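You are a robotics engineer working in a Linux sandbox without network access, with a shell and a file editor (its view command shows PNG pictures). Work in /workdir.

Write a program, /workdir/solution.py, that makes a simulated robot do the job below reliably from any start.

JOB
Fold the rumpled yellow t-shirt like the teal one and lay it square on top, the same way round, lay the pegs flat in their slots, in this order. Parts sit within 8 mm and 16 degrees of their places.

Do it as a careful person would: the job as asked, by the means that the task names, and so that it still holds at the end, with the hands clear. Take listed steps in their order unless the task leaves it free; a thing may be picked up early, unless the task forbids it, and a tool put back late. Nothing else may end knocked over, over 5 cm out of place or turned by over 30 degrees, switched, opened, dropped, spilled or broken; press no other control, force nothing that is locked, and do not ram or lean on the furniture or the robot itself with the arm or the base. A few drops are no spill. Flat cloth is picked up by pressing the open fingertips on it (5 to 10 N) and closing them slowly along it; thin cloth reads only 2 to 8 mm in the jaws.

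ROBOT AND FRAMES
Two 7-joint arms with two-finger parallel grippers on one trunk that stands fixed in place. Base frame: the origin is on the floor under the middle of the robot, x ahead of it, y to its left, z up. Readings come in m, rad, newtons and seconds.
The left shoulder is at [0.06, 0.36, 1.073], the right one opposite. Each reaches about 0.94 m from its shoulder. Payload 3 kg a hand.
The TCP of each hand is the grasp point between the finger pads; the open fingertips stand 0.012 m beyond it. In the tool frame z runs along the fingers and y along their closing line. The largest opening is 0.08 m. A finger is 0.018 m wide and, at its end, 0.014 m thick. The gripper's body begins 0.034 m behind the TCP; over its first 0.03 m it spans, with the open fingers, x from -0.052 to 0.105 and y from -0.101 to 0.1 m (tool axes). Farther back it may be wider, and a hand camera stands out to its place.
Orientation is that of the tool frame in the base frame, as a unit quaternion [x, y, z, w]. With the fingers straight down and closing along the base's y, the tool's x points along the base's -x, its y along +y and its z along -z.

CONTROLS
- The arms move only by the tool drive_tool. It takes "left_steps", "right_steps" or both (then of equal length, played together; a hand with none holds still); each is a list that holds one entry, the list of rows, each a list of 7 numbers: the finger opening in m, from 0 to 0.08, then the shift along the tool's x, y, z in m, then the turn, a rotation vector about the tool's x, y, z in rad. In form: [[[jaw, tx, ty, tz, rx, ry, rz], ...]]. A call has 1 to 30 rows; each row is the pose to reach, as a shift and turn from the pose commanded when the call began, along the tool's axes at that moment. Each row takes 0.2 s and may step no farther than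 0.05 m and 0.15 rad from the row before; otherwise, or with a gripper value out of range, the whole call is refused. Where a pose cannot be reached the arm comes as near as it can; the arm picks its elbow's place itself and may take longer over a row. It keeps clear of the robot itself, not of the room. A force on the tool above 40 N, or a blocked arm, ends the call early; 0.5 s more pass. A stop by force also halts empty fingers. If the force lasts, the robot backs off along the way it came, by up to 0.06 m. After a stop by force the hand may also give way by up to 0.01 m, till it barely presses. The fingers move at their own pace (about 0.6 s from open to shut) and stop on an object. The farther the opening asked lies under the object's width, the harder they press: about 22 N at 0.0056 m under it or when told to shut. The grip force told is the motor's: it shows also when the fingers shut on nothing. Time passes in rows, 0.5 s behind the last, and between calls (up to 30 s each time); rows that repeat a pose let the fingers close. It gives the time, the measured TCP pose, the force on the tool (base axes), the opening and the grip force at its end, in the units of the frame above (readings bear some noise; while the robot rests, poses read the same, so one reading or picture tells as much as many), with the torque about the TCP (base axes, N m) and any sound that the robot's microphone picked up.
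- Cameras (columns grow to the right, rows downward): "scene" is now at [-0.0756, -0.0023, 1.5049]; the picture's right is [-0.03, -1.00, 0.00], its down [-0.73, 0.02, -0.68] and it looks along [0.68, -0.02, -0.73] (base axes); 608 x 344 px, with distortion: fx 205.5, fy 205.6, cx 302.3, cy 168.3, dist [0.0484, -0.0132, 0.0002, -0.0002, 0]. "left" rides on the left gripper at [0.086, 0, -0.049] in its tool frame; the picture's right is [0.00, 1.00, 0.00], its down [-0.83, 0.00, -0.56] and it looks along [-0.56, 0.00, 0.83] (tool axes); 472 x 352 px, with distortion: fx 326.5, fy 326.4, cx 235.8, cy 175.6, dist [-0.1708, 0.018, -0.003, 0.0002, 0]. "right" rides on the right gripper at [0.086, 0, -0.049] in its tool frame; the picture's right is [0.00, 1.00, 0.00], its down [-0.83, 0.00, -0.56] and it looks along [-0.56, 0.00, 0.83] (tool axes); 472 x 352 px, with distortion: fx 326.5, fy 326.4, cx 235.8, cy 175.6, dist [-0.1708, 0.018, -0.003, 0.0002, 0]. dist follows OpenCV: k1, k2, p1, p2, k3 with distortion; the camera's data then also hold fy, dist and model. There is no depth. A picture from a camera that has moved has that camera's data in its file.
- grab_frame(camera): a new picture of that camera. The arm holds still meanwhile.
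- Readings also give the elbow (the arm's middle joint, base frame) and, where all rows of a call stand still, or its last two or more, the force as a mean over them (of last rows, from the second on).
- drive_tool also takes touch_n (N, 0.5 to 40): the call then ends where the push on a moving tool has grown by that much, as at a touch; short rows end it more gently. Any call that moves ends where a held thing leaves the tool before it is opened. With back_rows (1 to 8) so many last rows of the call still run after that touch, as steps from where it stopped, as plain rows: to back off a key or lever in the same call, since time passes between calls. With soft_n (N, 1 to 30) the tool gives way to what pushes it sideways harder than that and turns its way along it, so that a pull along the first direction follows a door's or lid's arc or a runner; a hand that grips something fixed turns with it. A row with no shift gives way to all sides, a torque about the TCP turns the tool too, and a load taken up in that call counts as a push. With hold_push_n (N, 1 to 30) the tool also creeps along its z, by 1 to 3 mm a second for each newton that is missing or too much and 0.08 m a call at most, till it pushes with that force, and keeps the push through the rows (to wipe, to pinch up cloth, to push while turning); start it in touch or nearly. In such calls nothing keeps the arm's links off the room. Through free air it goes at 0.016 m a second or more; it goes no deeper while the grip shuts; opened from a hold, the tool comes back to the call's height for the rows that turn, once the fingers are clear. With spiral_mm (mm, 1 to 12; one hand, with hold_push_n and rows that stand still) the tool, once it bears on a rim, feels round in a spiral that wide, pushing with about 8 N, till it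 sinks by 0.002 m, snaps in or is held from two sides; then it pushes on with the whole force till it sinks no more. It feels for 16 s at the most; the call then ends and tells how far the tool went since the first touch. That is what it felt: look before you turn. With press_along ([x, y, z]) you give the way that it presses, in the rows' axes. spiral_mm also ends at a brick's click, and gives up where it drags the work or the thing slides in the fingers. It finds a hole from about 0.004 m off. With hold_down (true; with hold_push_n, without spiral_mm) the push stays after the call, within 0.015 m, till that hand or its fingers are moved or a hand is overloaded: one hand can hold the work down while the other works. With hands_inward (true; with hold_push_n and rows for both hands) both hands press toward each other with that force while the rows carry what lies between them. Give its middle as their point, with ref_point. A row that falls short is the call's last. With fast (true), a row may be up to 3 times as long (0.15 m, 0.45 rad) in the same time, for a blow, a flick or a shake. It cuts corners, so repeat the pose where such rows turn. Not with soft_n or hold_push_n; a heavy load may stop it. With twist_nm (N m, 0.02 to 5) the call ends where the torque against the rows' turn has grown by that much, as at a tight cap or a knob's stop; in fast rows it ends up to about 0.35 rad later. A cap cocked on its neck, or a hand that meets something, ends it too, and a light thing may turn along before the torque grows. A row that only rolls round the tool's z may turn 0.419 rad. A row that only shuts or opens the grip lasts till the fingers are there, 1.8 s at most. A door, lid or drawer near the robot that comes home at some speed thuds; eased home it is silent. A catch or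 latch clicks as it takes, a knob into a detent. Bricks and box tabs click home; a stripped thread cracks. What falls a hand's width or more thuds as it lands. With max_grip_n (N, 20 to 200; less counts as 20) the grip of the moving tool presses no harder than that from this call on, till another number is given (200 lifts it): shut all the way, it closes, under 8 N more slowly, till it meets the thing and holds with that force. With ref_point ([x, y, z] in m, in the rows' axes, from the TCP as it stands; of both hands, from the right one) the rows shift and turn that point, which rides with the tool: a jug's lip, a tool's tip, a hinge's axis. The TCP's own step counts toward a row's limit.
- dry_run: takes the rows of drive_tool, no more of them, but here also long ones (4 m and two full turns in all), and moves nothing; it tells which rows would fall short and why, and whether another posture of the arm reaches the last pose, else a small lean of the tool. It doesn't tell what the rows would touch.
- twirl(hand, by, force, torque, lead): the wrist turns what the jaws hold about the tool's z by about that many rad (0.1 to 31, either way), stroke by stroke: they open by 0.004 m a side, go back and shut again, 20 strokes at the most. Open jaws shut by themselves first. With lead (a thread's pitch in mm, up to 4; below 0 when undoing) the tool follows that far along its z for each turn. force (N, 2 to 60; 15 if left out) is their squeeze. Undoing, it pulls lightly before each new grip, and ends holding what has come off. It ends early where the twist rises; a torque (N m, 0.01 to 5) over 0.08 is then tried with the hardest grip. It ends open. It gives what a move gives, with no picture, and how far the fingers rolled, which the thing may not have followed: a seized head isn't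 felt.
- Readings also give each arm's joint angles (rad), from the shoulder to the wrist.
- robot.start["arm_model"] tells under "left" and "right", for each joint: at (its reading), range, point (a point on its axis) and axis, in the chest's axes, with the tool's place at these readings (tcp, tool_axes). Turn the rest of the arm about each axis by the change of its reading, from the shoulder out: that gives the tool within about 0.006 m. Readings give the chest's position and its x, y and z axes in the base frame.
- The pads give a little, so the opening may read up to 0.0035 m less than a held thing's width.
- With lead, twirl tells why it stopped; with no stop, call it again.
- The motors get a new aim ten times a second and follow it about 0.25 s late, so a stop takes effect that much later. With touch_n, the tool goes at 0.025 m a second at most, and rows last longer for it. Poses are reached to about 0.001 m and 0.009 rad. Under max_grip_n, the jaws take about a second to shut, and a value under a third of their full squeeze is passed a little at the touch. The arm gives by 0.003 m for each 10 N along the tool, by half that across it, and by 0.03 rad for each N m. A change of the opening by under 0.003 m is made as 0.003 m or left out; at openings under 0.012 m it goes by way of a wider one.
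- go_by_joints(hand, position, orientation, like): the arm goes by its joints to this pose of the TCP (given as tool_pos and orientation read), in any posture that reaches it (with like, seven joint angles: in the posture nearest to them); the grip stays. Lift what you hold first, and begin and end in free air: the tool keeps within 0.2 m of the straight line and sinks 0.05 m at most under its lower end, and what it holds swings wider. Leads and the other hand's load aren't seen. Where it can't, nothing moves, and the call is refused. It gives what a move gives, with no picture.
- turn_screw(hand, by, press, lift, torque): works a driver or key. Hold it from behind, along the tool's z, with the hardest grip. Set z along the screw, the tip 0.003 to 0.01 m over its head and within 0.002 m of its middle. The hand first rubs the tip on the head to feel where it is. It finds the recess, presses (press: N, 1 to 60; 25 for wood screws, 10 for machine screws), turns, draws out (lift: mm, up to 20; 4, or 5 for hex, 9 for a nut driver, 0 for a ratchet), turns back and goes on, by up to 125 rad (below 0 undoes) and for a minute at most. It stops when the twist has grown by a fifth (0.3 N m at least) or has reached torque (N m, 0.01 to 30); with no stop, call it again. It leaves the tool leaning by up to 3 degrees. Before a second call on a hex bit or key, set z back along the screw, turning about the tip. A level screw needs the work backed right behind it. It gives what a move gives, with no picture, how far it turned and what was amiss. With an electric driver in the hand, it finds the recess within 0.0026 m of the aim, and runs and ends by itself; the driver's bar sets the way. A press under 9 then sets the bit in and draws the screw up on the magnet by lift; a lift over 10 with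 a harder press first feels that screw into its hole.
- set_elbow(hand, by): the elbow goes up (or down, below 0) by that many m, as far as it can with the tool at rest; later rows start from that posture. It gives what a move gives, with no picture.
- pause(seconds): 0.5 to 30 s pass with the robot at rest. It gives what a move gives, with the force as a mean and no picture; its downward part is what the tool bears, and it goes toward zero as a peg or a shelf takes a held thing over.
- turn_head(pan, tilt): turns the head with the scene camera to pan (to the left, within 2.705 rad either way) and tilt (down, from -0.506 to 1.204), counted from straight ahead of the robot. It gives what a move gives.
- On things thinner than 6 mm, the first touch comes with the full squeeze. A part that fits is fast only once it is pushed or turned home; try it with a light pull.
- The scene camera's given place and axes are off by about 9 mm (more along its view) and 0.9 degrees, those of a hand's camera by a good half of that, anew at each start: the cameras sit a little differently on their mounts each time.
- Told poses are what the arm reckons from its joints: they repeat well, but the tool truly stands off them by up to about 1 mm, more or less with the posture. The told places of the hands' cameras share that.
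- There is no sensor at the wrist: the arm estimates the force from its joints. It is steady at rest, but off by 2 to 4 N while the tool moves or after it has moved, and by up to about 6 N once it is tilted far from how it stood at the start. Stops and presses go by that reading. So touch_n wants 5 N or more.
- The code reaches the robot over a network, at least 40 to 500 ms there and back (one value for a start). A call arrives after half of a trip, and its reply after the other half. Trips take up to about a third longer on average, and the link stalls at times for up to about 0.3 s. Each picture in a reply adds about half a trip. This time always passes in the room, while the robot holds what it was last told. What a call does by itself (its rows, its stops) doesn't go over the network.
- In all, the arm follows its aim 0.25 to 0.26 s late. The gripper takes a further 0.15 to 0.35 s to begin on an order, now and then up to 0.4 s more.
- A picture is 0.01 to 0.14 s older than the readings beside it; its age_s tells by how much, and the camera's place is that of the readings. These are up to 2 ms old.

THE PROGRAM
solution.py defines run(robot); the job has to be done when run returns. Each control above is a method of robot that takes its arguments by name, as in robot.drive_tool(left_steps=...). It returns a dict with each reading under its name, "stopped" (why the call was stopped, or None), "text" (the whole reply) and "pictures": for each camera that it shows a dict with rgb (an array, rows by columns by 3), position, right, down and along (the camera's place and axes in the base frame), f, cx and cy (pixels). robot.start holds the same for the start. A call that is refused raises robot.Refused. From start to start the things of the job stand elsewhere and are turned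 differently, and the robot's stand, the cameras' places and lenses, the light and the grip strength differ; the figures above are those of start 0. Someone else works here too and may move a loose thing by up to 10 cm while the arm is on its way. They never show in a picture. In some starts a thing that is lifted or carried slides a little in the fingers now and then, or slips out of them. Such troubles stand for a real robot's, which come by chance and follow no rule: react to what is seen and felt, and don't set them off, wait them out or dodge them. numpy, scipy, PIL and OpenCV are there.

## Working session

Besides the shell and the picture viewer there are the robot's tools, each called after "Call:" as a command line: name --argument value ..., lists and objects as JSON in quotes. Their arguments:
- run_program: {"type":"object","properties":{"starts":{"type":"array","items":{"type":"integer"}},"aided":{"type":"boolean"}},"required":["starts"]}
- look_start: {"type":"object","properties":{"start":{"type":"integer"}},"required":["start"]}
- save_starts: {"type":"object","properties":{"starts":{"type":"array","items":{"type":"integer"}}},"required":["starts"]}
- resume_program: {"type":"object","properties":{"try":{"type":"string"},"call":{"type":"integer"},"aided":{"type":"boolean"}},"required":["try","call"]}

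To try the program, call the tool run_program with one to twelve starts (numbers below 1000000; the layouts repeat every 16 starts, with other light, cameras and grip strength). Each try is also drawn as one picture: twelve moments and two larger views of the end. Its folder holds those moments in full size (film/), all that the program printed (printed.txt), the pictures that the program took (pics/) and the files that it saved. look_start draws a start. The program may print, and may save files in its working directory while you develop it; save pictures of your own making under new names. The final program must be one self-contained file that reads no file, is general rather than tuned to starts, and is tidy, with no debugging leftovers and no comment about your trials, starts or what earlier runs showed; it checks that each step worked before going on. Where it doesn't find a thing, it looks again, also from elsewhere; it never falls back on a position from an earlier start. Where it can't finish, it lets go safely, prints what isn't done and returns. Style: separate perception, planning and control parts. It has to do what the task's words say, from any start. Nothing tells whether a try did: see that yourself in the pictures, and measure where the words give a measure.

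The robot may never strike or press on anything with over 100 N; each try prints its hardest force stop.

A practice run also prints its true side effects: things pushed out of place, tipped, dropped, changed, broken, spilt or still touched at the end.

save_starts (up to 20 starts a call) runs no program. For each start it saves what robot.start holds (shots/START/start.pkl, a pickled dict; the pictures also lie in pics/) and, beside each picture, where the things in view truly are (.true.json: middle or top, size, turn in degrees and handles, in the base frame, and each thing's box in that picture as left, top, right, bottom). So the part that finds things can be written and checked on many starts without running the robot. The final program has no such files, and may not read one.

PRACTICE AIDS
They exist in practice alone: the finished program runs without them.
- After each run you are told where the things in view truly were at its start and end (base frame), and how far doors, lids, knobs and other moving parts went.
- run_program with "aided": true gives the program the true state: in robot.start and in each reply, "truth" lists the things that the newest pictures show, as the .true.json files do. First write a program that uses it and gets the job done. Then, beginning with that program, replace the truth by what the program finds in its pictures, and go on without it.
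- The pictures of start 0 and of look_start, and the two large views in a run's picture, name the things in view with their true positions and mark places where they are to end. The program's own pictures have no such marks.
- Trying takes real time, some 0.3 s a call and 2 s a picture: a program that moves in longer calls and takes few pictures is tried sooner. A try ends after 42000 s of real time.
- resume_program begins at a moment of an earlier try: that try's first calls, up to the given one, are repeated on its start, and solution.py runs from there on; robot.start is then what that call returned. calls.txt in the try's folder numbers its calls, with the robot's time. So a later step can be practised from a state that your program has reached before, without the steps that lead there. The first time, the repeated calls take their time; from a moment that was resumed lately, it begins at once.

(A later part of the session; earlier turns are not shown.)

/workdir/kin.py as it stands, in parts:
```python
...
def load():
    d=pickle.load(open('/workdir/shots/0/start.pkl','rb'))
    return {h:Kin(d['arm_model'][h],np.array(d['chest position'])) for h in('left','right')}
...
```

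Call:
run_program --starts '[64,65,67,68,69,71,72,73,75,76,77,79]'

```text
start 64: the program ran to its end; ended at 328 s after 184 calls; force stops 0; side effects: none; picture: runs/028_start64/film.png
truly, at the start (base frame, m): yellow t-shirt middle [0.821, -0.126, 0.772], its own corners (two of the hem, then the upper outer ends) [[0.742, -0.13, 0.741], [0.814, -0.122, 0.741], [0.87, -0.224, 0.741], [0.766, -0.049, 0.741]], the middle of its top edge [0.905, -0.148, 0.745], 21% lying open; peg holder middle [0.862, 0.3, 0.753], turned -92.0 degrees; red peg middle [0.747, 0.37, 0.754], turned -8.0 degrees; red peg middle [0.745, 0.304, 0.754], turned -178.0 degrees; red peg middle [0.742, 0.238, 0.754], turned 3.0 degrees; red peg middle [0.643, 0.348, 0.754], turned 167.0 degrees; red peg middle [0.64, 0.268, 0.754], turned -16.0 degrees
truly, at the end (base frame, m): yellow t-shirt middle [0.765, -0.504, 0.8], its own corners (two of the hem, then the upper outer ends) [[0.852, -0.469, 0.789], [0.823, -0.523, 0.801], [0.784, -0.457, 0.789], [0.778, -0.519, 0.807]], the middle of its top edge [0.89, -0.522, 0.789], 30% lying open; peg holder middle [0.859, 0.3, 0.753], turned -92.0 degrees; red peg middle [0.861, 0.37, 0.762], turned -3.0 degrees; red peg middle [0.858, 0.304, 0.762], turned -179.0 degrees; red peg middle [0.855, 0.233, 0.762], turned -2.0 degrees; red peg middle [0.86, 0.338, 0.762], turned -178.0 degrees; red peg middle [0.856, 0.27, 0.762], turned -8.0 degrees; cork mat middle [0.757, 0.304, 0.743], turned -92.0 degrees; folded teal t-shirt middle [0.782, -0.503, 0.777], turned -91.0 degrees; folded red t-shirt middle [0.781, -0.502, 0.756], turned -94.0 degrees; white laundry board middle [0.78, -0.5, 0.743], turned -93.0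 degrees; hall door lever middle [0.589, -0.834, 1.021], turned to -0.0 degrees (shut 0.0, open 40.0)
truly, parts that move: hall door lever turns from 0 (shut) to 40 (open) degrees: -0 at the start, -0 to -0 on the way, -0 at the end

start 65: the program ran to its end; ended at 331 s after 186 calls; force stops 0; side effects: none; picture: runs/028_start65/film.png
truly, at the start (base frame, m): yellow t-shirt middle [0.821, -0.126, 0.772], its own corners (two of the hem, then the upper outer ends) [[0.742, -0.13, 0.741], [0.814, -0.122, 0.741], [0.87, -0.224, 0.741], [0.766, -0.049, 0.741]], the middle of its top edge [0.905, -0.148, 0.745], 21% lying open; peg holder middle [0.864, 0.285, 0.753], turned -90.0 degrees; red peg middle [0.748, 0.352, 0.754], turned -6.0 degrees; red peg middle [0.747, 0.286, 0.754], turned -176.0 degrees; red peg middle [0.747, 0.22, 0.754], turned 5.0 degrees; red peg middle [0.644, 0.327, 0.754], turned 169.0 degrees; red peg middle [0.644, 0.247, 0.754], turned -14.0 degrees
truly, at the end (base frame, m): yellow t-shirt middle [0.747, -0.455, 0.803], its own corners (two of the hem, then the upper outer ends) [[0.819, -0.408, 0.789], [0.84, -0.473, 0.789], [0.756, -0.417, 0.789], [0.773, -0.437, 0.792]], the middle of its top edge [0.864, -0.435, 0.793], 29% lying open; peg holder middle [0.861, 0.285, 0.753], turned -90.0 degrees; red peg middle [0.859, 0.353, 0.762], turned 0.0 degrees; red peg middle [0.86, 0.287, 0.762], turned -179.0 degrees; red peg middle [0.859, 0.217, 0.762], turned -1.0 degrees; red peg middle [0.859, 0.323, 0.762], turned -175.0 degrees; red peg middle [0.859, 0.252, 0.762], turned 1.0 degrees; cork mat middle [0.759, 0.286, 0.743], turned -90.0 degrees; folded teal t-shirt middle [0.748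, -0.461, 0.777], turned -76.0 degrees; folded red t-shirt middle [0.747, -0.452, 0.756], turned -79.0 degrees; white laundry board middle [0.744, -0.458, 0.743], turned -77.0 degrees; hall door lever middle [0.589, -0.834, 1.021], turned to -0.0 degrees (shut 0.0, open 40.0)
truly, parts that move: hall door lever turns from 0 (shut) to 40 (open) degrees: -0 at the start, -0 to -0 on the way, -0 at the end

start 67: the program ran to its end; ended at 267 s after 177 calls; force stops 0; side effects: none; picture: runs/028_start67/film.png
truly, at the start (base frame, m): yellow t-shirt middle [0.821, -0.126, 0.772], its own corners (two of the hem, then the upper outer ends) [[0.742, -0.13, 0.741], [0.814, -0.122, 0.741], [0.87, -0.225, 0.741], [0.766, -0.049, 0.741]], the middle of its top edge [0.905, -0.149, 0.745], 21% lying open; peg holder middle [0.863, 0.295, 0.753], turned -90.0 degrees; red peg middle [0.746, 0.361, 0.754], turned -6.0 degrees; red peg middle [0.746, 0.295, 0.754], turned -176.0 degrees; red peg middle [0.746, 0.229, 0.754], turned 5.0 degrees; red peg middle [0.643, 0.335, 0.754], turned 169.0 degrees; red peg middle [0.643, 0.255, 0.754], turned -14.0 degrees
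truly, at the end (base frame, m): yellow t-shirt middle [0.675, 0.055, 0.741], its own corners (two of the hem, then the upper outer ends) [[0.823, -0.031, 0.742], [0.541, -0.02, 0.709], [0.528, 0.026, 0.636], [0.88, 0.035, 0.753]], the middle of its top edge [0.668, -0.067, 0.742], 49% lying open; peg holder middle [0.862, 0.295, 0.753], turned -89.0 degrees; red peg middle [0.654, 0.295, 0.754], turned 0.0 degrees; red peg middle [0.746, 0.295, 0.754], turned -176.0 degrees; red peg middle [0.746, 0.229, 0.754], turned 5.0 degrees; red peg middle [0.861, 0.363, 0.762], turned 180.0 degrees; red peg middle [0.643, 0.255, 0.754], turned -14.0 degrees; cork mat middle [0.758, 0.295, 0.743], turned -90.0 degrees; folded teal t-shirt middle [0.729, -0.426, 0.777], turned -88.0 degrees; folded red t-shirt middle [0.728, -0.422, 0.756], turned -90.0 degrees; white laundry board middle [0.726, -0.423, 0.743], turned -89.0 degrees; hall door lever middle [0.588, -0.834, 1.021], turned to -0.0 degrees (shut 0.0, open 40.0)
truly, parts that move: hall door lever turns from 0 (shut) to 40 (open) degrees: -0 at the start, -0 to -0 on the way, -0 at the end
Not done: folding the shirt: cannot see the pile.
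Not done: laying the pegs in their slots: not all pegs lie in their slots.

start 68: the program ran to its end; ended at 319 s after 185 calls; force stops 0; side effects: none; picture: runs/028_start68/film.png
truly, at the start (base frame, m): yellow t-shirt middle [0.821, -0.126, 0.772], its own corners (two of the hem, then the upper outer ends) [[0.742, -0.13, 0.741], [0.814, -0.122, 0.741], [0.87, -0.224, 0.741], [0.766, -0.049, 0.741]], the middle of its top edge [0.905, -0.148, 0.745], 21% lying open; peg holder middle [0.863, 0.295, 0.753], turned -90.0 degrees; red peg middle [0.746, 0.361, 0.754], turned -6.0 degrees; red peg middle [0.746, 0.295, 0.754], turned -176.0 degrees; red peg middle [0.746, 0.229, 0.754], turned 5.0 degrees; red peg middle [0.643, 0.335, 0.754], turned 169.0 degrees; red peg middle [0.643, 0.255, 0.754], turned -14.0 degrees
truly, at the end (base frame, m): yellow t-shirt middle [0.741, -0.5, 0.799], its own corners (two of the hem, then the upper outer ends) [[0.826, -0.455, 0.789], [0.81, -0.534, 0.791], [0.765, -0.473, 0.788], [0.756, -0.518, 0.799]], the middle of its top edge [0.863, -0.501, 0.789], 32% lying open; peg holder middle [0.86, 0.295, 0.753], turned -90.0 degrees; red peg middle [0.859, 0.367, 0.762], turned -5.0 degrees; red peg middle [0.859, 0.299, 0.762], turned -174.0 degrees; red peg middle [0.859, 0.227, 0.762], turned 0.0 degrees; red peg middle [0.859, 0.333, 0.762], turned -173.0 degrees; red peg middle [0.859, 0.262, 0.762], turned 1.0 degrees; cork mat middle [0.758, 0.295, 0.743], turned -90.0 degrees; folded teal t-shirt middle [0.755, -0.502, 0.777], turned -89.0 degrees; folded red t-shirt middle [0.754, -0.499, 0.756], turned -92.0 degrees; white laundry board middle [0.752, -0.499, 0.743],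 turned -91.0 degrees; hall door lever middle [0.589, -0.834, 1.021], turned to -0.0 degrees (shut 0.0, open 40.0)
truly, parts that move: hall door lever turns from 0 (shut) to 40 (open) degrees: -0 at the start, -0 to -0 on the way, -0 at the end

start 69: the program ran to its end; ended at 316 s after 184 calls; force stops 0; side effects: none; picture: runs/028_start69/film.png
truly, at the start (base frame, m): yellow t-shirt middle [0.821, -0.126, 0.772], its own corners (two of the hem, then the upper outer ends) [[0.742, -0.13, 0.741], [0.814, -0.122, 0.741], [0.87, -0.224, 0.741], [0.766, -0.049, 0.741]], the middle of its top edge [0.905, -0.148, 0.745], 21% lying open; peg holder middle [0.863, 0.29, 0.753], turned -90.0 degrees; red peg middle [0.746, 0.356, 0.754], turned -6.0 degrees; red peg middle [0.746, 0.29, 0.754], turned -176.0 degrees; red peg middle [0.746, 0.224, 0.754], turned 5.0 degrees; red peg middle [0.643, 0.33, 0.754], turned 169.0 degrees; red peg middle [0.643, 0.25, 0.754], turned -14.0 degrees; cork mat middle [0.758, 0.29, 0.743], turned -90.0 degrees
truly, at the end (base frame, m): yellow t-shirt middle [0.77, -0.442, 0.801], its own corners (two of the hem, then the upper outer ends) [[0.85, -0.398, 0.789], [0.843, -0.47, 0.797], [0.8, -0.41, 0.789], [0.78, -0.436, 0.798]], the middle of its top edge [0.891, -0.445, 0.788], 31% lying open; peg holder middle [0.86, 0.289, 0.753], turned -90.0 degrees; red peg middle [0.858, 0.362, 0.762], turned -4.0 degrees; red peg middle [0.858, 0.29, 0.762], turned -178.0 degrees; red peg middle [0.859, 0.22, 0.762], turned 0.0 degrees; red peg middle [0.858, 0.328, 0.762], turned -175.0 degrees; red peg middle [0.859, 0.255, 0.762], turned 0.0 degrees; cork mat middle [0.758, 0.29, 0.743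], turned -90.0 degrees; folded teal t-shirt middle [0.777, -0.443, 0.777], turned -89.0 degrees; folded red t-shirt middle [0.776, -0.439, 0.756], turned -91.0 degrees; white laundry board middle [0.774, -0.439, 0.743], turned -90.0 degrees; hall door lever middle [0.589, -0.834, 1.021], turned to -0.0 degrees (shut 0.0, open 40.0)
truly, parts that move: hall door lever turns from 0 (shut) to 40 (open) degrees: -0 at the start, -0 to -0 on the way, -0 at the end

start 71: the program ran to its end; ended at 344 s after 192 calls; force stops 0; side effects: none; picture: runs/028_start71/film.png
truly, at the start (base frame, m): yellow t-shirt middle [0.821, -0.126, 0.772], its own corners (two of the hem, then the upper outer ends) [[0.742, -0.13, 0.741], [0.814, -0.122, 0.741], [0.87, -0.225, 0.741], [0.766, -0.049, 0.741]], the middle of its top edge [0.905, -0.149, 0.745], 21% lying open; peg holder middle [0.863, 0.295, 0.753], turned -90.0 degrees; red peg middle [0.746, 0.361, 0.754], turned -6.0 degrees; red peg middle [0.746, 0.295, 0.754], turned -176.0 degrees; red peg middle [0.746, 0.229, 0.754], turned 5.0 degrees; red peg middle [0.643, 0.335, 0.754], turned 169.0 degrees; red peg middle [0.643, 0.255, 0.754], turned -14.0 degrees
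truly, at the end (base frame, m): yellow t-shirt middle [0.75, -0.446, 0.802], its own corners (two of the hem, then the upper outer ends) [[0.829, -0.402, 0.789], [0.826, -0.468, 0.79], [0.759, -0.411, 0.789], [0.777, -0.435, 0.792]], the middle of its top edge [0.869, -0.443, 0.789], 30% lying open; peg holder middle [0.86, 0.295, 0.753], turned -89.0 degrees; red peg middle [0.858, 0.367, 0.762], turned -5.0 degrees; red peg middle [0.859, 0.297, 0.762], turned -177.0 degrees; red peg middle [0.86, 0.227, 0.762], turned 1.0 degrees; red peg middle [0.858, 0.333, 0.762], turned -174.0 degrees; red peg middle [0.86, 0.262, 0.762], turned 2.0 degrees; cork mat middle [0.758, 0.295, 0.743], turned -90.0 degrees; folded teal t-shirt middle [0.761, -0.448, 0.777], turned -82.0 degrees; folded red t-shirt middle [0.761, -0.44, 0.756], turned -85.0 degrees; white laundry board middle [0.758, -0.445, 0.743], turned -84.0 degrees; hall door lever middle [0.588, -0.834, 1.021], turned to -0.0 degrees (shut 0.0, open 40.0)
truly, parts that move: hall door lever turns from 0 (shut) to 40 (open) degrees: -0 at the start, -0 to -0 on the way, -0 at the end

start 72: the program ran to its end; ended at 396 s after 178 calls; force stops 0; side effects: none; picture: runs/028_start72/film.png
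truly, at the start (base frame, m): yellow t-shirt middle [0.821, -0.126, 0.772], its own corners (two of the hem, then the upper outer ends) [[0.742, -0.13, 0.741], [0.814, -0.122, 0.741], [0.87, -0.225, 0.741], [0.766, -0.049, 0.741]], the middle of its top edge [0.905, -0.149, 0.745], 21% lying open; peg holder middle [0.863, 0.295, 0.753], turned -90.0 degrees; red peg middle [0.746, 0.361, 0.754], turned -6.0 degrees; red peg middle [0.746, 0.295, 0.754], turned -176.0 degrees; red peg middle [0.746, 0.229, 0.754], turned 5.0 degrees; red peg middle [0.643, 0.335, 0.754], turned 169.0 degrees; red peg middle [0.643, 0.255, 0.754], turned -14.0 degrees
truly, at the end (base frame, m): yellow t-shirt middle [0.756, -0.499, 0.801], its own corners (two of the hem, then the upper outer ends) [[0.826, -0.478, 0.794], [0.819, -0.569, 0.801], [0.8, -0.476, 0.788], [0.775, -0.528, 0.795]], the middle of its top edge [0.875, -0.522, 0.789], 30% lying open; peg holder middle [0.862, 0.295, 0.753], turned -90.0 degrees; red peg middle [0.866, 0.364, 0.766], turned -5.0 degrees; red peg middle [0.863, 0.295, 0.762], turned -180.0 degrees; red peg middle [0.861, 0.227, 0.762], turned 1.0 degrees; red peg middle [0.86, 0.329, 0.762], turned 179.0 degrees; red peg middle [0.86, 0.261, 0.762], turned 2.0 degrees; cork mat middle [0.758, 0.295, 0.743], turned -90.0 degrees; folded teal t-shirt middle [0.764, -0.504, 0.777], turned -101.0 degrees; folded red t-shirt middle [0.762, -0.505, 0.756], turned -103.0 degrees; white laundry board middle [0.762, -0.5, 0.743], turned -102.0 degrees; hall door lever middle [0.588, -0.834, 1.021], turned to -0.0 degrees (shut 0.0, open 40.0)
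truly, parts that move: hall door lever turns from 0 (shut) to 40 (open) degrees: -0 at the start, -0 to -0 on the way, -0 at the end

start 73: the program ran to its end; ended at 271 s after 188 calls; force stops 1, the hardest at 46 N; side effects: none; picture: runs/028_start73/film.png
truly, at the start (base frame, m): yellow t-shirt middle [0.821, -0.126, 0.772], its own corners (two of the hem, then the upper outer ends) [[0.742, -0.13, 0.741], [0.814, -0.122, 0.741], [0.87, -0.225, 0.741], [0.766, -0.049, 0.741]], the middle of its top edge [0.905, -0.149, 0.745], 21% lying open; peg holder middle [0.857, 0.292, 0.753], turned -96.0 degrees; red peg middle [0.748, 0.37, 0.754], turned -12.0 degrees; red peg middle [0.741, 0.305, 0.754], turned 178.0 degrees; red peg middle [0.733, 0.239, 0.754], turned -1.0 degrees; red peg middle [0.642, 0.356, 0.754], turned 163.0 degrees; red peg middle [0.634, 0.276, 0.754], turned -20.0 degrees; cork mat middle [0.752, 0.303, 0.743], turned -96.0 degrees
truly, at the end (base frame, m): yellow t-shirt middle [0.629, -0.006, 0.759], its own corners (two of the hem, then the upper outer ends) [[0.691, -0.107, 0.757], [0.708, -0.124, 0.742], [0.535, 0.06, 0.682], [0.706, -0.044, 0.751]], the middle of its top edge [0.659, -0.06, 0.747], 24% lying open; peg holder middle [0.853, 0.293, 0.753], turned -96.0 degrees; red peg middle [0.86, 0.364, 0.762], turned -10.0 degrees; red peg middle [0.852, 0.296, 0.762], turned 176.0 degrees; red peg middle [0.844, 0.225, 0.762], turned -6.0 degrees; red peg middle [0.856, 0.331, 0.762], turned 178.0 degrees; red peg middle [0.849, 0.263, 0.762], turned -11.0 degrees; cork mat middle [0.752, 0.303, 0.743], turned -96.0 degrees; folded teal t-shirt middle [0.772, -0.489, 0.777], turned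 -107.0 degrees; folded red t-shirt middle [0.77, -0.484, 0.756], turned -110.0 degrees; white laundry board middle [0.77, -0.485, 0.743], turned -108.0 degrees
Not done: folding the shirt: cannot pinch the sleeves.

start 75: the program ran to its end; ended at 315 s after 184 calls; force stops 0; side effects: none; picture: runs/028_start75/film.png
truly, at the start (base frame, m): yellow t-shirt middle [0.821, -0.126, 0.772], its own corners (two of the hem, then the upper outer ends) [[0.742, -0.13, 0.741], [0.814, -0.122, 0.741], [0.87, -0.225, 0.741], [0.766, -0.049, 0.741]], the middle of its top edge [0.905, -0.149, 0.745], 21% lying open; peg holder middle [0.863, 0.304, 0.753], turned -96.0 degrees; red peg middle [0.754, 0.382, 0.754], turned -12.0 degrees; red peg middle [0.747, 0.317, 0.754], turned 178.0 degrees; red peg middle [0.739, 0.251, 0.754], turned -1.0 degrees; red peg middle [0.649, 0.368, 0.754], turned 163.0 degrees; red peg middle [0.64, 0.289, 0.754], turned -20.0 degrees; cork mat middle [0.759, 0.316, 0.743], turned -96.0 degrees
truly, at the end (base frame, m): yellow t-shirt middle [0.733, -0.475, 0.8], its own corners (two of the hem, then the upper outer ends) [[0.794, -0.443, 0.789], [0.815, -0.49, 0.795], [0.761, -0.433, 0.789], [0.744, -0.485, 0.8]], the middle of its top edge [0.858, -0.466, 0.789], 31% lying open; peg holder middle [0.863, 0.304, 0.753], turned -96.0 degrees; red peg middle [0.87, 0.376, 0.762], turned -12.0 degrees; red peg middle [0.863, 0.305, 0.762], turned 175.0 degrees; red peg middle [0.856, 0.236, 0.762], turned -6.0 degrees; red peg middle [0.866, 0.341, 0.762], turned 176.0 degrees; red peg middle [0.858, 0.271, 0.762], turned -6.0 degrees; cork mat middle [0.759, 0.316, 0.743], turned -96.0 degrees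; folded teal t-shirt middle [0.747, -0.475, 0.777], turned -82.0 degrees; folded red t-shirt middle [0.747, -0.467, 0.756], turned -85.0 degrees; white laundry board middle [0.744, -0.472, 0.743], turned -83.0 degrees; hall door lever middle [0.588, -0.834, 1.021], turned to -0.0 degrees (shut 0.0, open 40.0)
truly, parts that move: hall door lever turns from 0 (shut) to 40 (open) degrees: -0 at the start, -0 to -0 on the way, -0 at the end

start 76: the program ran to its end; ended at 348 s after 184 calls; force stops 0; side effects: none; picture: runs/028_start76/film.png
truly, at the start (base frame, m): yellow t-shirt middle [0.821, -0.126, 0.772], its own corners (two of the hem, then the upper outer ends) [[0.742, -0.13, 0.741], [0.814, -0.122, 0.741], [0.87, -0.224, 0.741], [0.766, -0.049, 0.741]], the middle of its top edge [0.905, -0.148, 0.745], 21% lying open; peg holder middle [0.863, 0.295, 0.753], turned -90.0 degrees; red peg middle [0.746, 0.361, 0.754], turned -6.0 degrees; red peg middle [0.746, 0.295, 0.754], turned -176.0 degrees; red peg middle [0.746, 0.229, 0.754], turned 5.0 degrees; red peg middle [0.643, 0.335, 0.754], turned 169.0 degrees; red peg middle [0.643, 0.255, 0.754], turned -14.0 degrees; cork mat middle [0.758, 0.295, 0.743], turned -90.0 degrees
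truly, at the end (base frame, m): yellow t-shirt middle [0.774, -0.479, 0.801], its own corners (two of the hem, then the upper outer ends) [[0.862, -0.446, 0.789], [0.84, -0.498, 0.797], [0.804, -0.449, 0.789], [0.79, -0.499, 0.806]], the middle of its top edge [0.894, -0.498, 0.789], 30% lying open; peg holder middle [0.861, 0.295, 0.753], turned -91.0 degrees; red peg middle [0.861, 0.364, 0.762], turned -1.0 degrees; red peg middle [0.86, 0.296, 0.762], turned 180.0 degrees; red peg middle [0.859, 0.227, 0.762], turned 0.0 degrees; red peg middle [0.861, 0.333, 0.762], turned -175.0 degrees; red peg middle [0.86, 0.261, 0.762], turned 1.0 degrees; cork mat middle [0.758, 0.295, 0.743], turned -90.0 degrees; folded teal t-shirt middle [0.785, -0.48, 0.777], turned -96.0 degrees; folded red t-shirt middle [0.783, -0.482, 0.756], turned -98.0 degrees; white laundry board middle [0.783, -0.477, 0.743], turned -97.0 degrees; hall door lever middle [0.589, -0.834, 1.021], turned to -0.0 degrees (shut 0.0, open 40.0)
truly, parts that move: hall door lever turns from 0 (shut) to 40 (open) degrees: -0 at the start, -0 to -0 on the way, -0 at the end

start 77: the program ran to its end; ended at 334 s after 185 calls; force stops 0; side effects: none; picture: runs/028_start77/film.png
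truly, at the start (base frame, m): yellow t-shirt middle [0.821, -0.126, 0.772], its own corners (two of the hem, then the upper outer ends) [[0.742, -0.13, 0.741], [0.814, -0.122, 0.741], [0.87, -0.224, 0.741], [0.766, -0.049, 0.741]], the middle of its top edge [0.905, -0.148, 0.745], 21% lying open; peg holder middle [0.863, 0.295, 0.753], turned -90.0 degrees; red peg middle [0.746, 0.361, 0.754], turned -6.0 degrees; red peg middle [0.746, 0.295, 0.754], turned -176.0 degrees; red peg middle [0.746, 0.229, 0.754], turned 5.0 degrees; red peg middle [0.643, 0.335, 0.754], turned 169.0 degrees; red peg middle [0.643, 0.255, 0.754], turned -14.0 degrees; cork mat middle [0.758, 0.295, 0.743], turned -90.0 degrees
truly, at the end (base frame, m): yellow t-shirt middle [0.731, -0.505, 0.8], its own corners (two of the hem, then the upper outer ends) [[0.801, -0.475, 0.791], [0.787, -0.535, 0.803], [0.752, -0.455, 0.788], [0.754, -0.521, 0.799]], the middle of its top edge [0.858, -0.519, 0.789], 30% lying open; peg holder middle [0.861, 0.295, 0.753], turned -90.0 degrees; red peg middle [0.862, 0.367, 0.762], turned -5.0 degrees; red peg middle [0.861, 0.296, 0.762], turned -179.0 degrees; red peg middle [0.86, 0.227, 0.762], turned 0.0 degrees; red peg middle [0.86, 0.333, 0.762], turned -176.0 degrees; red peg middle [0.86, 0.261, 0.762], turned 0.0 degrees; cork mat middle [0.758, 0.295, 0.743], turned -90.0 degrees; folded teal t-shirt middle [0.749, -0.503, 0.777], turned -89.0 degrees; folded red t-shirt middle [0.748, -0.5, 0.756], turned -91.0 degrees; white laundry board middle [0.746, -0.5, 0.743], turned -90.0 degrees; hall door lever middle [0.589, -0.834, 1.021], turned to -0.0 degrees (shut 0.0, open 40.0)
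truly, parts that move: hall door lever turns from 0 (shut) to 40 (open) degrees: -0 at the start, -0 to -0 on the way, -0 at the end

start 79: the program ran to its end; ended at 325 s after 190 calls; force stops 0; side effects: none; picture: runs/028_start79/film.png
truly, at the start (base frame, m): yellow t-shirt middle [0.821, -0.126, 0.772], its own corners (two of the hem, then the upper outer ends) [[0.742, -0.13, 0.741], [0.814, -0.122, 0.741], [0.87, -0.225, 0.741], [0.766, -0.049, 0.741]], the middle of its top edge [0.905, -0.149, 0.745], 21% lying open; peg holder middle [0.863, 0.295, 0.753], turned -90.0 degrees; red peg middle [0.746, 0.361, 0.754], turned -6.0 degrees; red peg middle [0.746, 0.295, 0.754], turned -176.0 degrees; red peg middle [0.746, 0.229, 0.754], turned 5.0 degrees; red peg middle [0.643, 0.335, 0.754], turned 169.0 degrees; red peg middle [0.643, 0.255, 0.754], turned -14.0 degrees
truly, at the end (base frame, m): yellow t-shirt middle [0.726, -0.502, 0.802], its own corners (two of the hem, then the upper outer ends) [[0.821, -0.478, 0.789], [0.786, -0.562, 0.8], [0.757, -0.475, 0.788], [0.75, -0.502, 0.792]], the middle of its top edge [0.84, -0.542, 0.789], 30% lying open; peg holder middle [0.869, 0.293, 0.753], turned -92.0 degrees; red peg middle [0.866, 0.259, 0.762], turned 0.0 degrees; red peg middle [0.865, 0.223, 0.762], turned 177.0 degrees; red peg middle [0.867, 0.294, 0.762], turned -1.0 degrees; red peg middle [0.869, 0.362, 0.762], turned 179.0 degrees; red peg middle [0.869, 0.33, 0.762], turned -8.0 degrees; cork mat middle [0.758, 0.295, 0.743], turned -90.0 degrees; folded teal t-shirt middle [0.738, -0.508, 0.777], turned -104.0 degrees; folded red t-shirt middle [0.737, -0.506, 0.756], turned -107.0 degrees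; white laundry board middle [0.736, -0.503, 0.743], turned -105.0 degrees; hall door lever middle [0.588, -0.834, 1.021], turned to -0.0 degrees (shut 0.0, open 40.0)
truly, parts that move: hall door lever turns from 0 (shut) to 40 (open) degrees: -0 at the start, -0 to -0 on the way, -0 at the end
```

```bash
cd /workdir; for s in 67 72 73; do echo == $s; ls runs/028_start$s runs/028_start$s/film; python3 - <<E
import glob,json
for f in sorted(glob.glob('runs/028_start$s/pics/*.json')):
    j=json.load(open(f));print(f.split('/')[-1][:-5],[round(x,2) for x in j['position']],end='; ')
print()
E
done
```

```text
== 67
runs/028_start67:
calls.txt
film
film.png
pics
printed.txt
solution.py

runs/028_start67/film:
00_0s.png
01_21s.png
02_37s.png
03_63s.png
04_84s.png
05_103s.png
06_121s.png
07_143s.png
08_168s.png
09_198s.png
10_236s.png
11_267s.png
000_left [0.31, 0.35, 1.15]; 000_right [0.32, -0.06, 1.14]; 000_scene [-0.07, 0.01, 1.52]; 004_left [0.61, 0.27, 1.09]; 006_left [0.6, 0.3, 1.09]; 008_left [0.65, 0.37, 0.85]; 011_left [0.65, 0.23, 0.86]; 013_left [0.54, 0.0, 1.01]; 016_left [0.56, -0.02, 1.1]; 019_left [0.62, 0.03, 0.94]; 022_right [0.73, -0.26, 0.93]; 034_left [0.46, -0.02, 1.18]; 049_left [0.53, 0.05, 1.15]; 051_right [0.55, -0.45, 1.15]; 053_right [0.57, -0.4, 1.21]; 056_right [0.59, -0.5, 1.19]; 063_left [0.61, 0.27, 1.09]; 065_left [0.65, 0.37, 0.86]; 075_left [0.77, 0.36, 0.82]; 085_left [0.61, 0.27, 1.09]; 088_left [0.55, 0.36, 0.86]; 092_left [0.61, 0.27, 1.09]; 095_left [0.55, 0.35, 0.86]; 099_left [0.61, 0.27, 1.09]; 102_left [0.55, 0.36, 0.86]; 106_left [0.61, 0.27, 1.09]; 108_left [0.55, 0.36, 0.86]; 113_left [0.61, 0.27, 1.09]; 115_left [0.55, 0.35, 0.86]; 120_left [0.61, 0.27, 1.09]; 122_left [0.55, 0.36, 0.86]; 127_left [0.61, 0.27, 1.09]; 129_left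 [0.55, 0.35, 0.86]; 134_left [0.61, 0.27, 1.09]; 136_left [0.55, 0.36, 0.86]; 140_left [0.61, 0.27, 1.09]; 143_left [0.55, 0.36, 0.86]; 147_left [0.61, 0.27, 1.09]; 149_left [0.55, 0.36, 0.86]; 154_left [0.61, 0.27, 1.09]; 156_left [0.55, 0.35, 0.86]; 160_left [0.61, 0.27, 1.09]; 163_left [0.55, 0.36, 0.86]; 171_left [0.77, 0.37, 0.82]; 178_left [0.61, 0.27, 1.09]; 180_left [0.67, 0.36, 0.86]; 189_left [0.77, 0.37, 0.82]; 196_left [0.76, 0.4, 0.87]; 198_left [0.77, 0.33, 0.87]; 200_left [0.61, 0.27, 1.09]; 202_left [0.56, 0.3, 0.86]; 
== 72
runs/028_start72:
calls.txt
film
film.png
pics
printed.txt
solution.py

runs/028_start72/film:
00_0s.png
01_17s.png
02_48s.png
03_71s.png
04_91s.png
05_123s.png
06_150s.png
07_190s.png
08_232s.png
09_275s.png
10_342s.png
11_396s.png
000_left [0.3, 0.35, 1.16]; 000_right [0.42, -0.1, 1.14]; 000_scene [-0.07, 0.01, 1.52]; 004_left [0.61, 0.27, 1.09]; 006_left [0.59, 0.29, 1.09]; 009_left [0.63, 0.37, 0.85]; 011_left [0.63, 0.22, 0.85]; 014_left [0.53, -0.0, 1.01]; 017_left [0.55, -0.02, 1.1]; 021_left [0.62, 0.03, 0.93]; 023_right [0.73, -0.26, 0.93]; 035_left [0.46, -0.02, 1.18]; 050_left [0.53, 0.05, 1.15]; 053_right [0.55, -0.45, 1.15]; 060_right [0.55, -0.35, 1.15]; 067_right [0.55, -0.21, 1.15]; 071_left [0.49, -0.11, 1.17]; 073_left [0.53, 0.05, 1.15]; 092_left [0.49, -0.11, 1.17]; 095_right [0.55, -0.21, 1.15]; 102_right [0.55, -0.35, 1.15]; 109_right [0.55, -0.45, 1.15]; 112_left [0.61, 0.27, 1.09]; 115_left [0.65, 0.37, 0.86]; 127_left [0.61, 0.27, 1.09]; 129_left [0.55, 0.35, 0.86]; 138_left [0.76, 0.33, 0.82]; 145_left [0.76, 0.36, 0.87]; 147_left [0.76, 0.29, 0.87]; 149_left [0.61, 0.27, 1.09]; 151_left [0.65, 0.29, 0.86]; 160_left [0.77, 0.3, 0.82]; 167_left [0.77, 0.33, 0.87]; 169_left [0.77, 0.26, 0.87]; 171_left [0.61,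 0.27, 1.09]; 173_left [0.55, 0.28, 0.86]; 182_left [0.77, 0.26, 0.82]; 188_left [0.76, 0.29, 0.87]; 190_left [0.76, 0.23, 0.87]; 193_left [0.61, 0.27, 1.09]; 195_left [0.65, 0.22, 0.86]; 204_left [0.76, 0.23, 0.82]; 210_left [0.76, 0.26, 0.87]; 212_left [0.76, 0.19, 0.87]; 214_left [0.61, 0.27, 1.09]; 
== 73
runs/028_start73:
calls.txt
film
film.png
pics
printed.txt
solution.py

runs/028_start73/film:
00_0s.png
01_18s.png
02_36s.png
03_64s.png
04_81s.png
05_99s.png
06_119s.png
07_140s.png
08_165s.png
09_206s.png
10_243s.png
11_271s.png
000_left [0.3, 0.35, 1.05]; 000_right [0.4, -0.05, 1.08]; 000_scene [-0.07, 0.01, 1.52]; 003_left [0.61, 0.27, 1.09]; 006_left [0.57, 0.31, 1.09]; 008_left [0.62, 0.38, 0.85]; 011_left [0.62, 0.23, 0.85]; 013_left [0.51, 0.01, 1.01]; 016_left [0.56, -0.02, 1.1]; 020_left [0.62, 0.03, 0.93]; 022_right [0.73, -0.26, 0.93]; 034_left [0.46, -0.02, 1.18]; 053_left [0.53, 0.05, 1.15]; 055_left [0.55, 0.01, 1.11]; 063_left [0.46, -0.02, 1.18]; 065_left [0.56, -0.02, 1.1]; 069_left [0.68, 0.2, 0.93]; 071_right [0.67, -0.07, 0.93]; 087_left [0.46, -0.02, 1.18]; 089_left [0.56, -0.02, 1.1]; 093_left [0.51, 0.15, 0.93]; 095_right [0.51, -0.19, 0.93]; 112_left [0.61, 0.27, 1.09]; 114_left [0.65, 0.39, 0.86]; 123_left [0.77, 0.37, 0.82]; 130_left [0.77, 0.41, 0.87]; 132_left [0.77, 0.34, 0.87]; 134_left [0.61, 0.27, 1.09]; 136_left [0.55, 0.38, 0.86]; 145_left [0.76, 0.34, 0.82]; 152_left [0.76, 0.37, 0.87]; 154_left [0.76, 0.3, 0.87]; 156_left [0.61, 0.27, 1.09]; 159_left [0.64, 0.31, 0.86]; 167_left [0.76, 0.3, 0.82]; 174_left [0.76, 0.34, 0.87]; 176_left [0.76, 0.27, 0.87]; 178_left [0.61, 0.27, 1.09]; 180_left [0.54, 0.31, 0.86]; 189_left [0.75, 0.27, 0.82]; 196_left [0.75, 0.3, 0.87]; 198_left [0.75, 0.23, 0.87]; 200_left [0.61, 0.27, 1.09]; 202_left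 [0.64, 0.24, 0.86]; 211_left [0.75, 0.24, 0.82]; 217_left [0.75, 0.27, 0.87]; 219_left [0.75, 0.2, 0.87]; 222_left [0.61, 0.27, 1.09]; 
```

View /workdir/runs/028_start73/film.png

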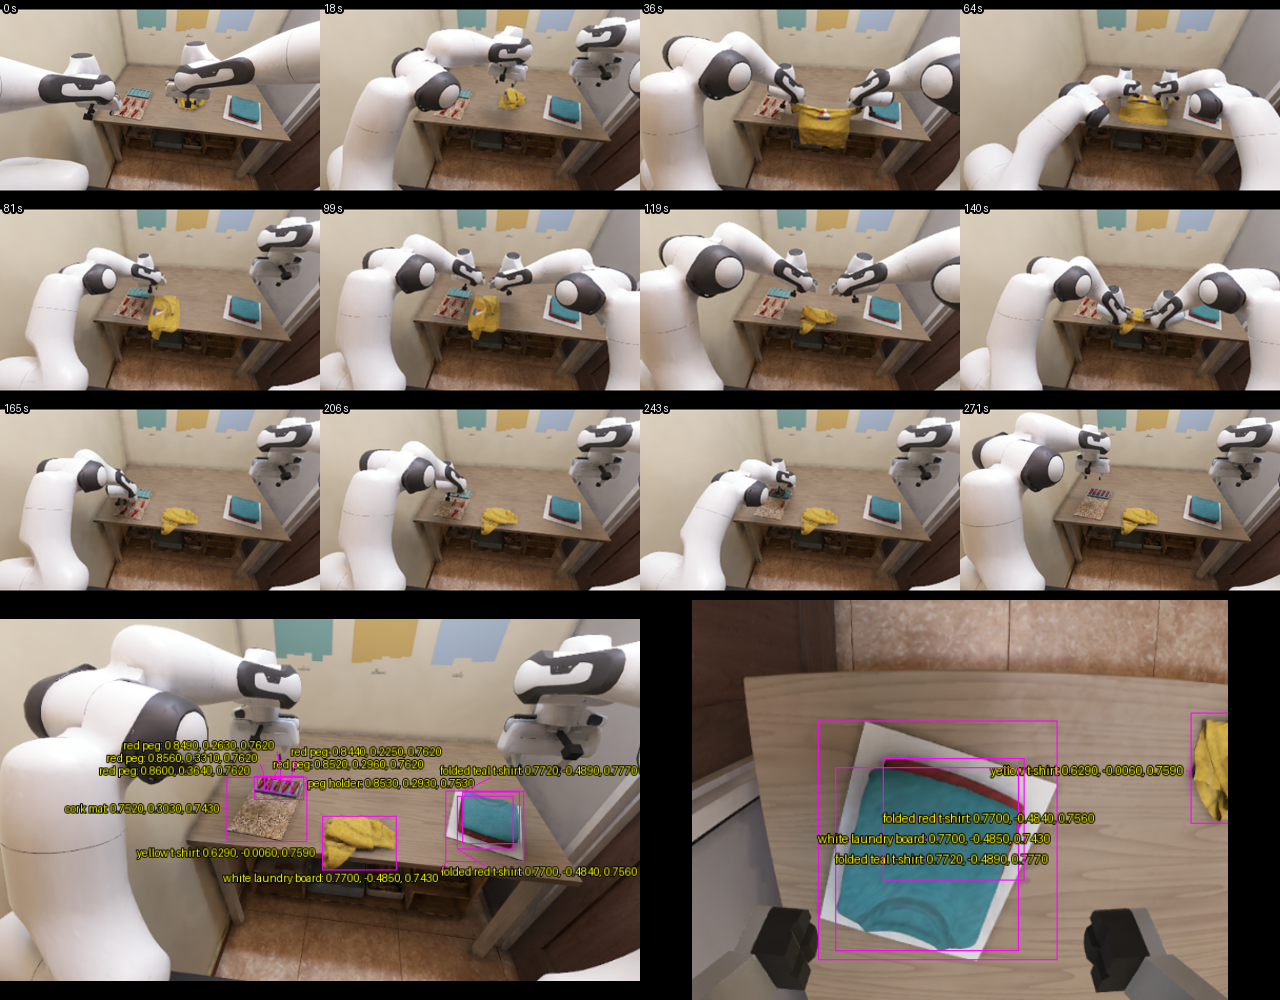

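```bash
cd /workdir; python3 -c "
from PIL import Image
fs=['73/pics/016_left','73/pics/034_left','73/pics/053_left','64/pics/034_left','67/pics/051_right','67/pics/053_right','67/pics/085_left','67/pics/088_left','67/pics/075_left']
import glob
W,H=472,352
m=Image.new('RGB',(3*W,3*H))
for k,f in enumerate(fs):
    g=glob.glob('runs/028_start%s.png'%f)
    if not g: print('no',f);continue
    m.paste(Image.open(g[0]).resize((W,H)),((k%3)*W,(k//3)*H))
m.save('v/a.png')
"; sed -n 18,45p runs/028_start73/calls.txt
```

```text
18 25.5 s grab_frame
19 27.0 s drive_tool
20 28.2 s drive_tool
21 30.9 s drive_tool
22 36.1 s drive_tool
23 38.7 s drive_tool
24 40.6 s drive_tool
25 44.4 s drive_tool
26 45.5 s drive_tool
27 45.6 s grab_frame
28 49.7 s drive_tool
29 50.9 s drive_tool
30 57.7 s drive_tool
31 59.9 s drive_tool
32 61.6 s drive_tool
33 64.4 s drive_tool
34 70.2 s drive_tool
35 74.3 s drive_tool
36 76.2 s drive_tool
37 77.3 s drive_tool
38 81.3 s drive_tool
39 83.9 s drive_tool
40 84.0 s grab_frame
41 85.6 s drive_tool
42 85.7 s grab_frame
43 86.7 s drive_tool
44 87.5 s drive_tool
45 89.8 s go_by_joints
```

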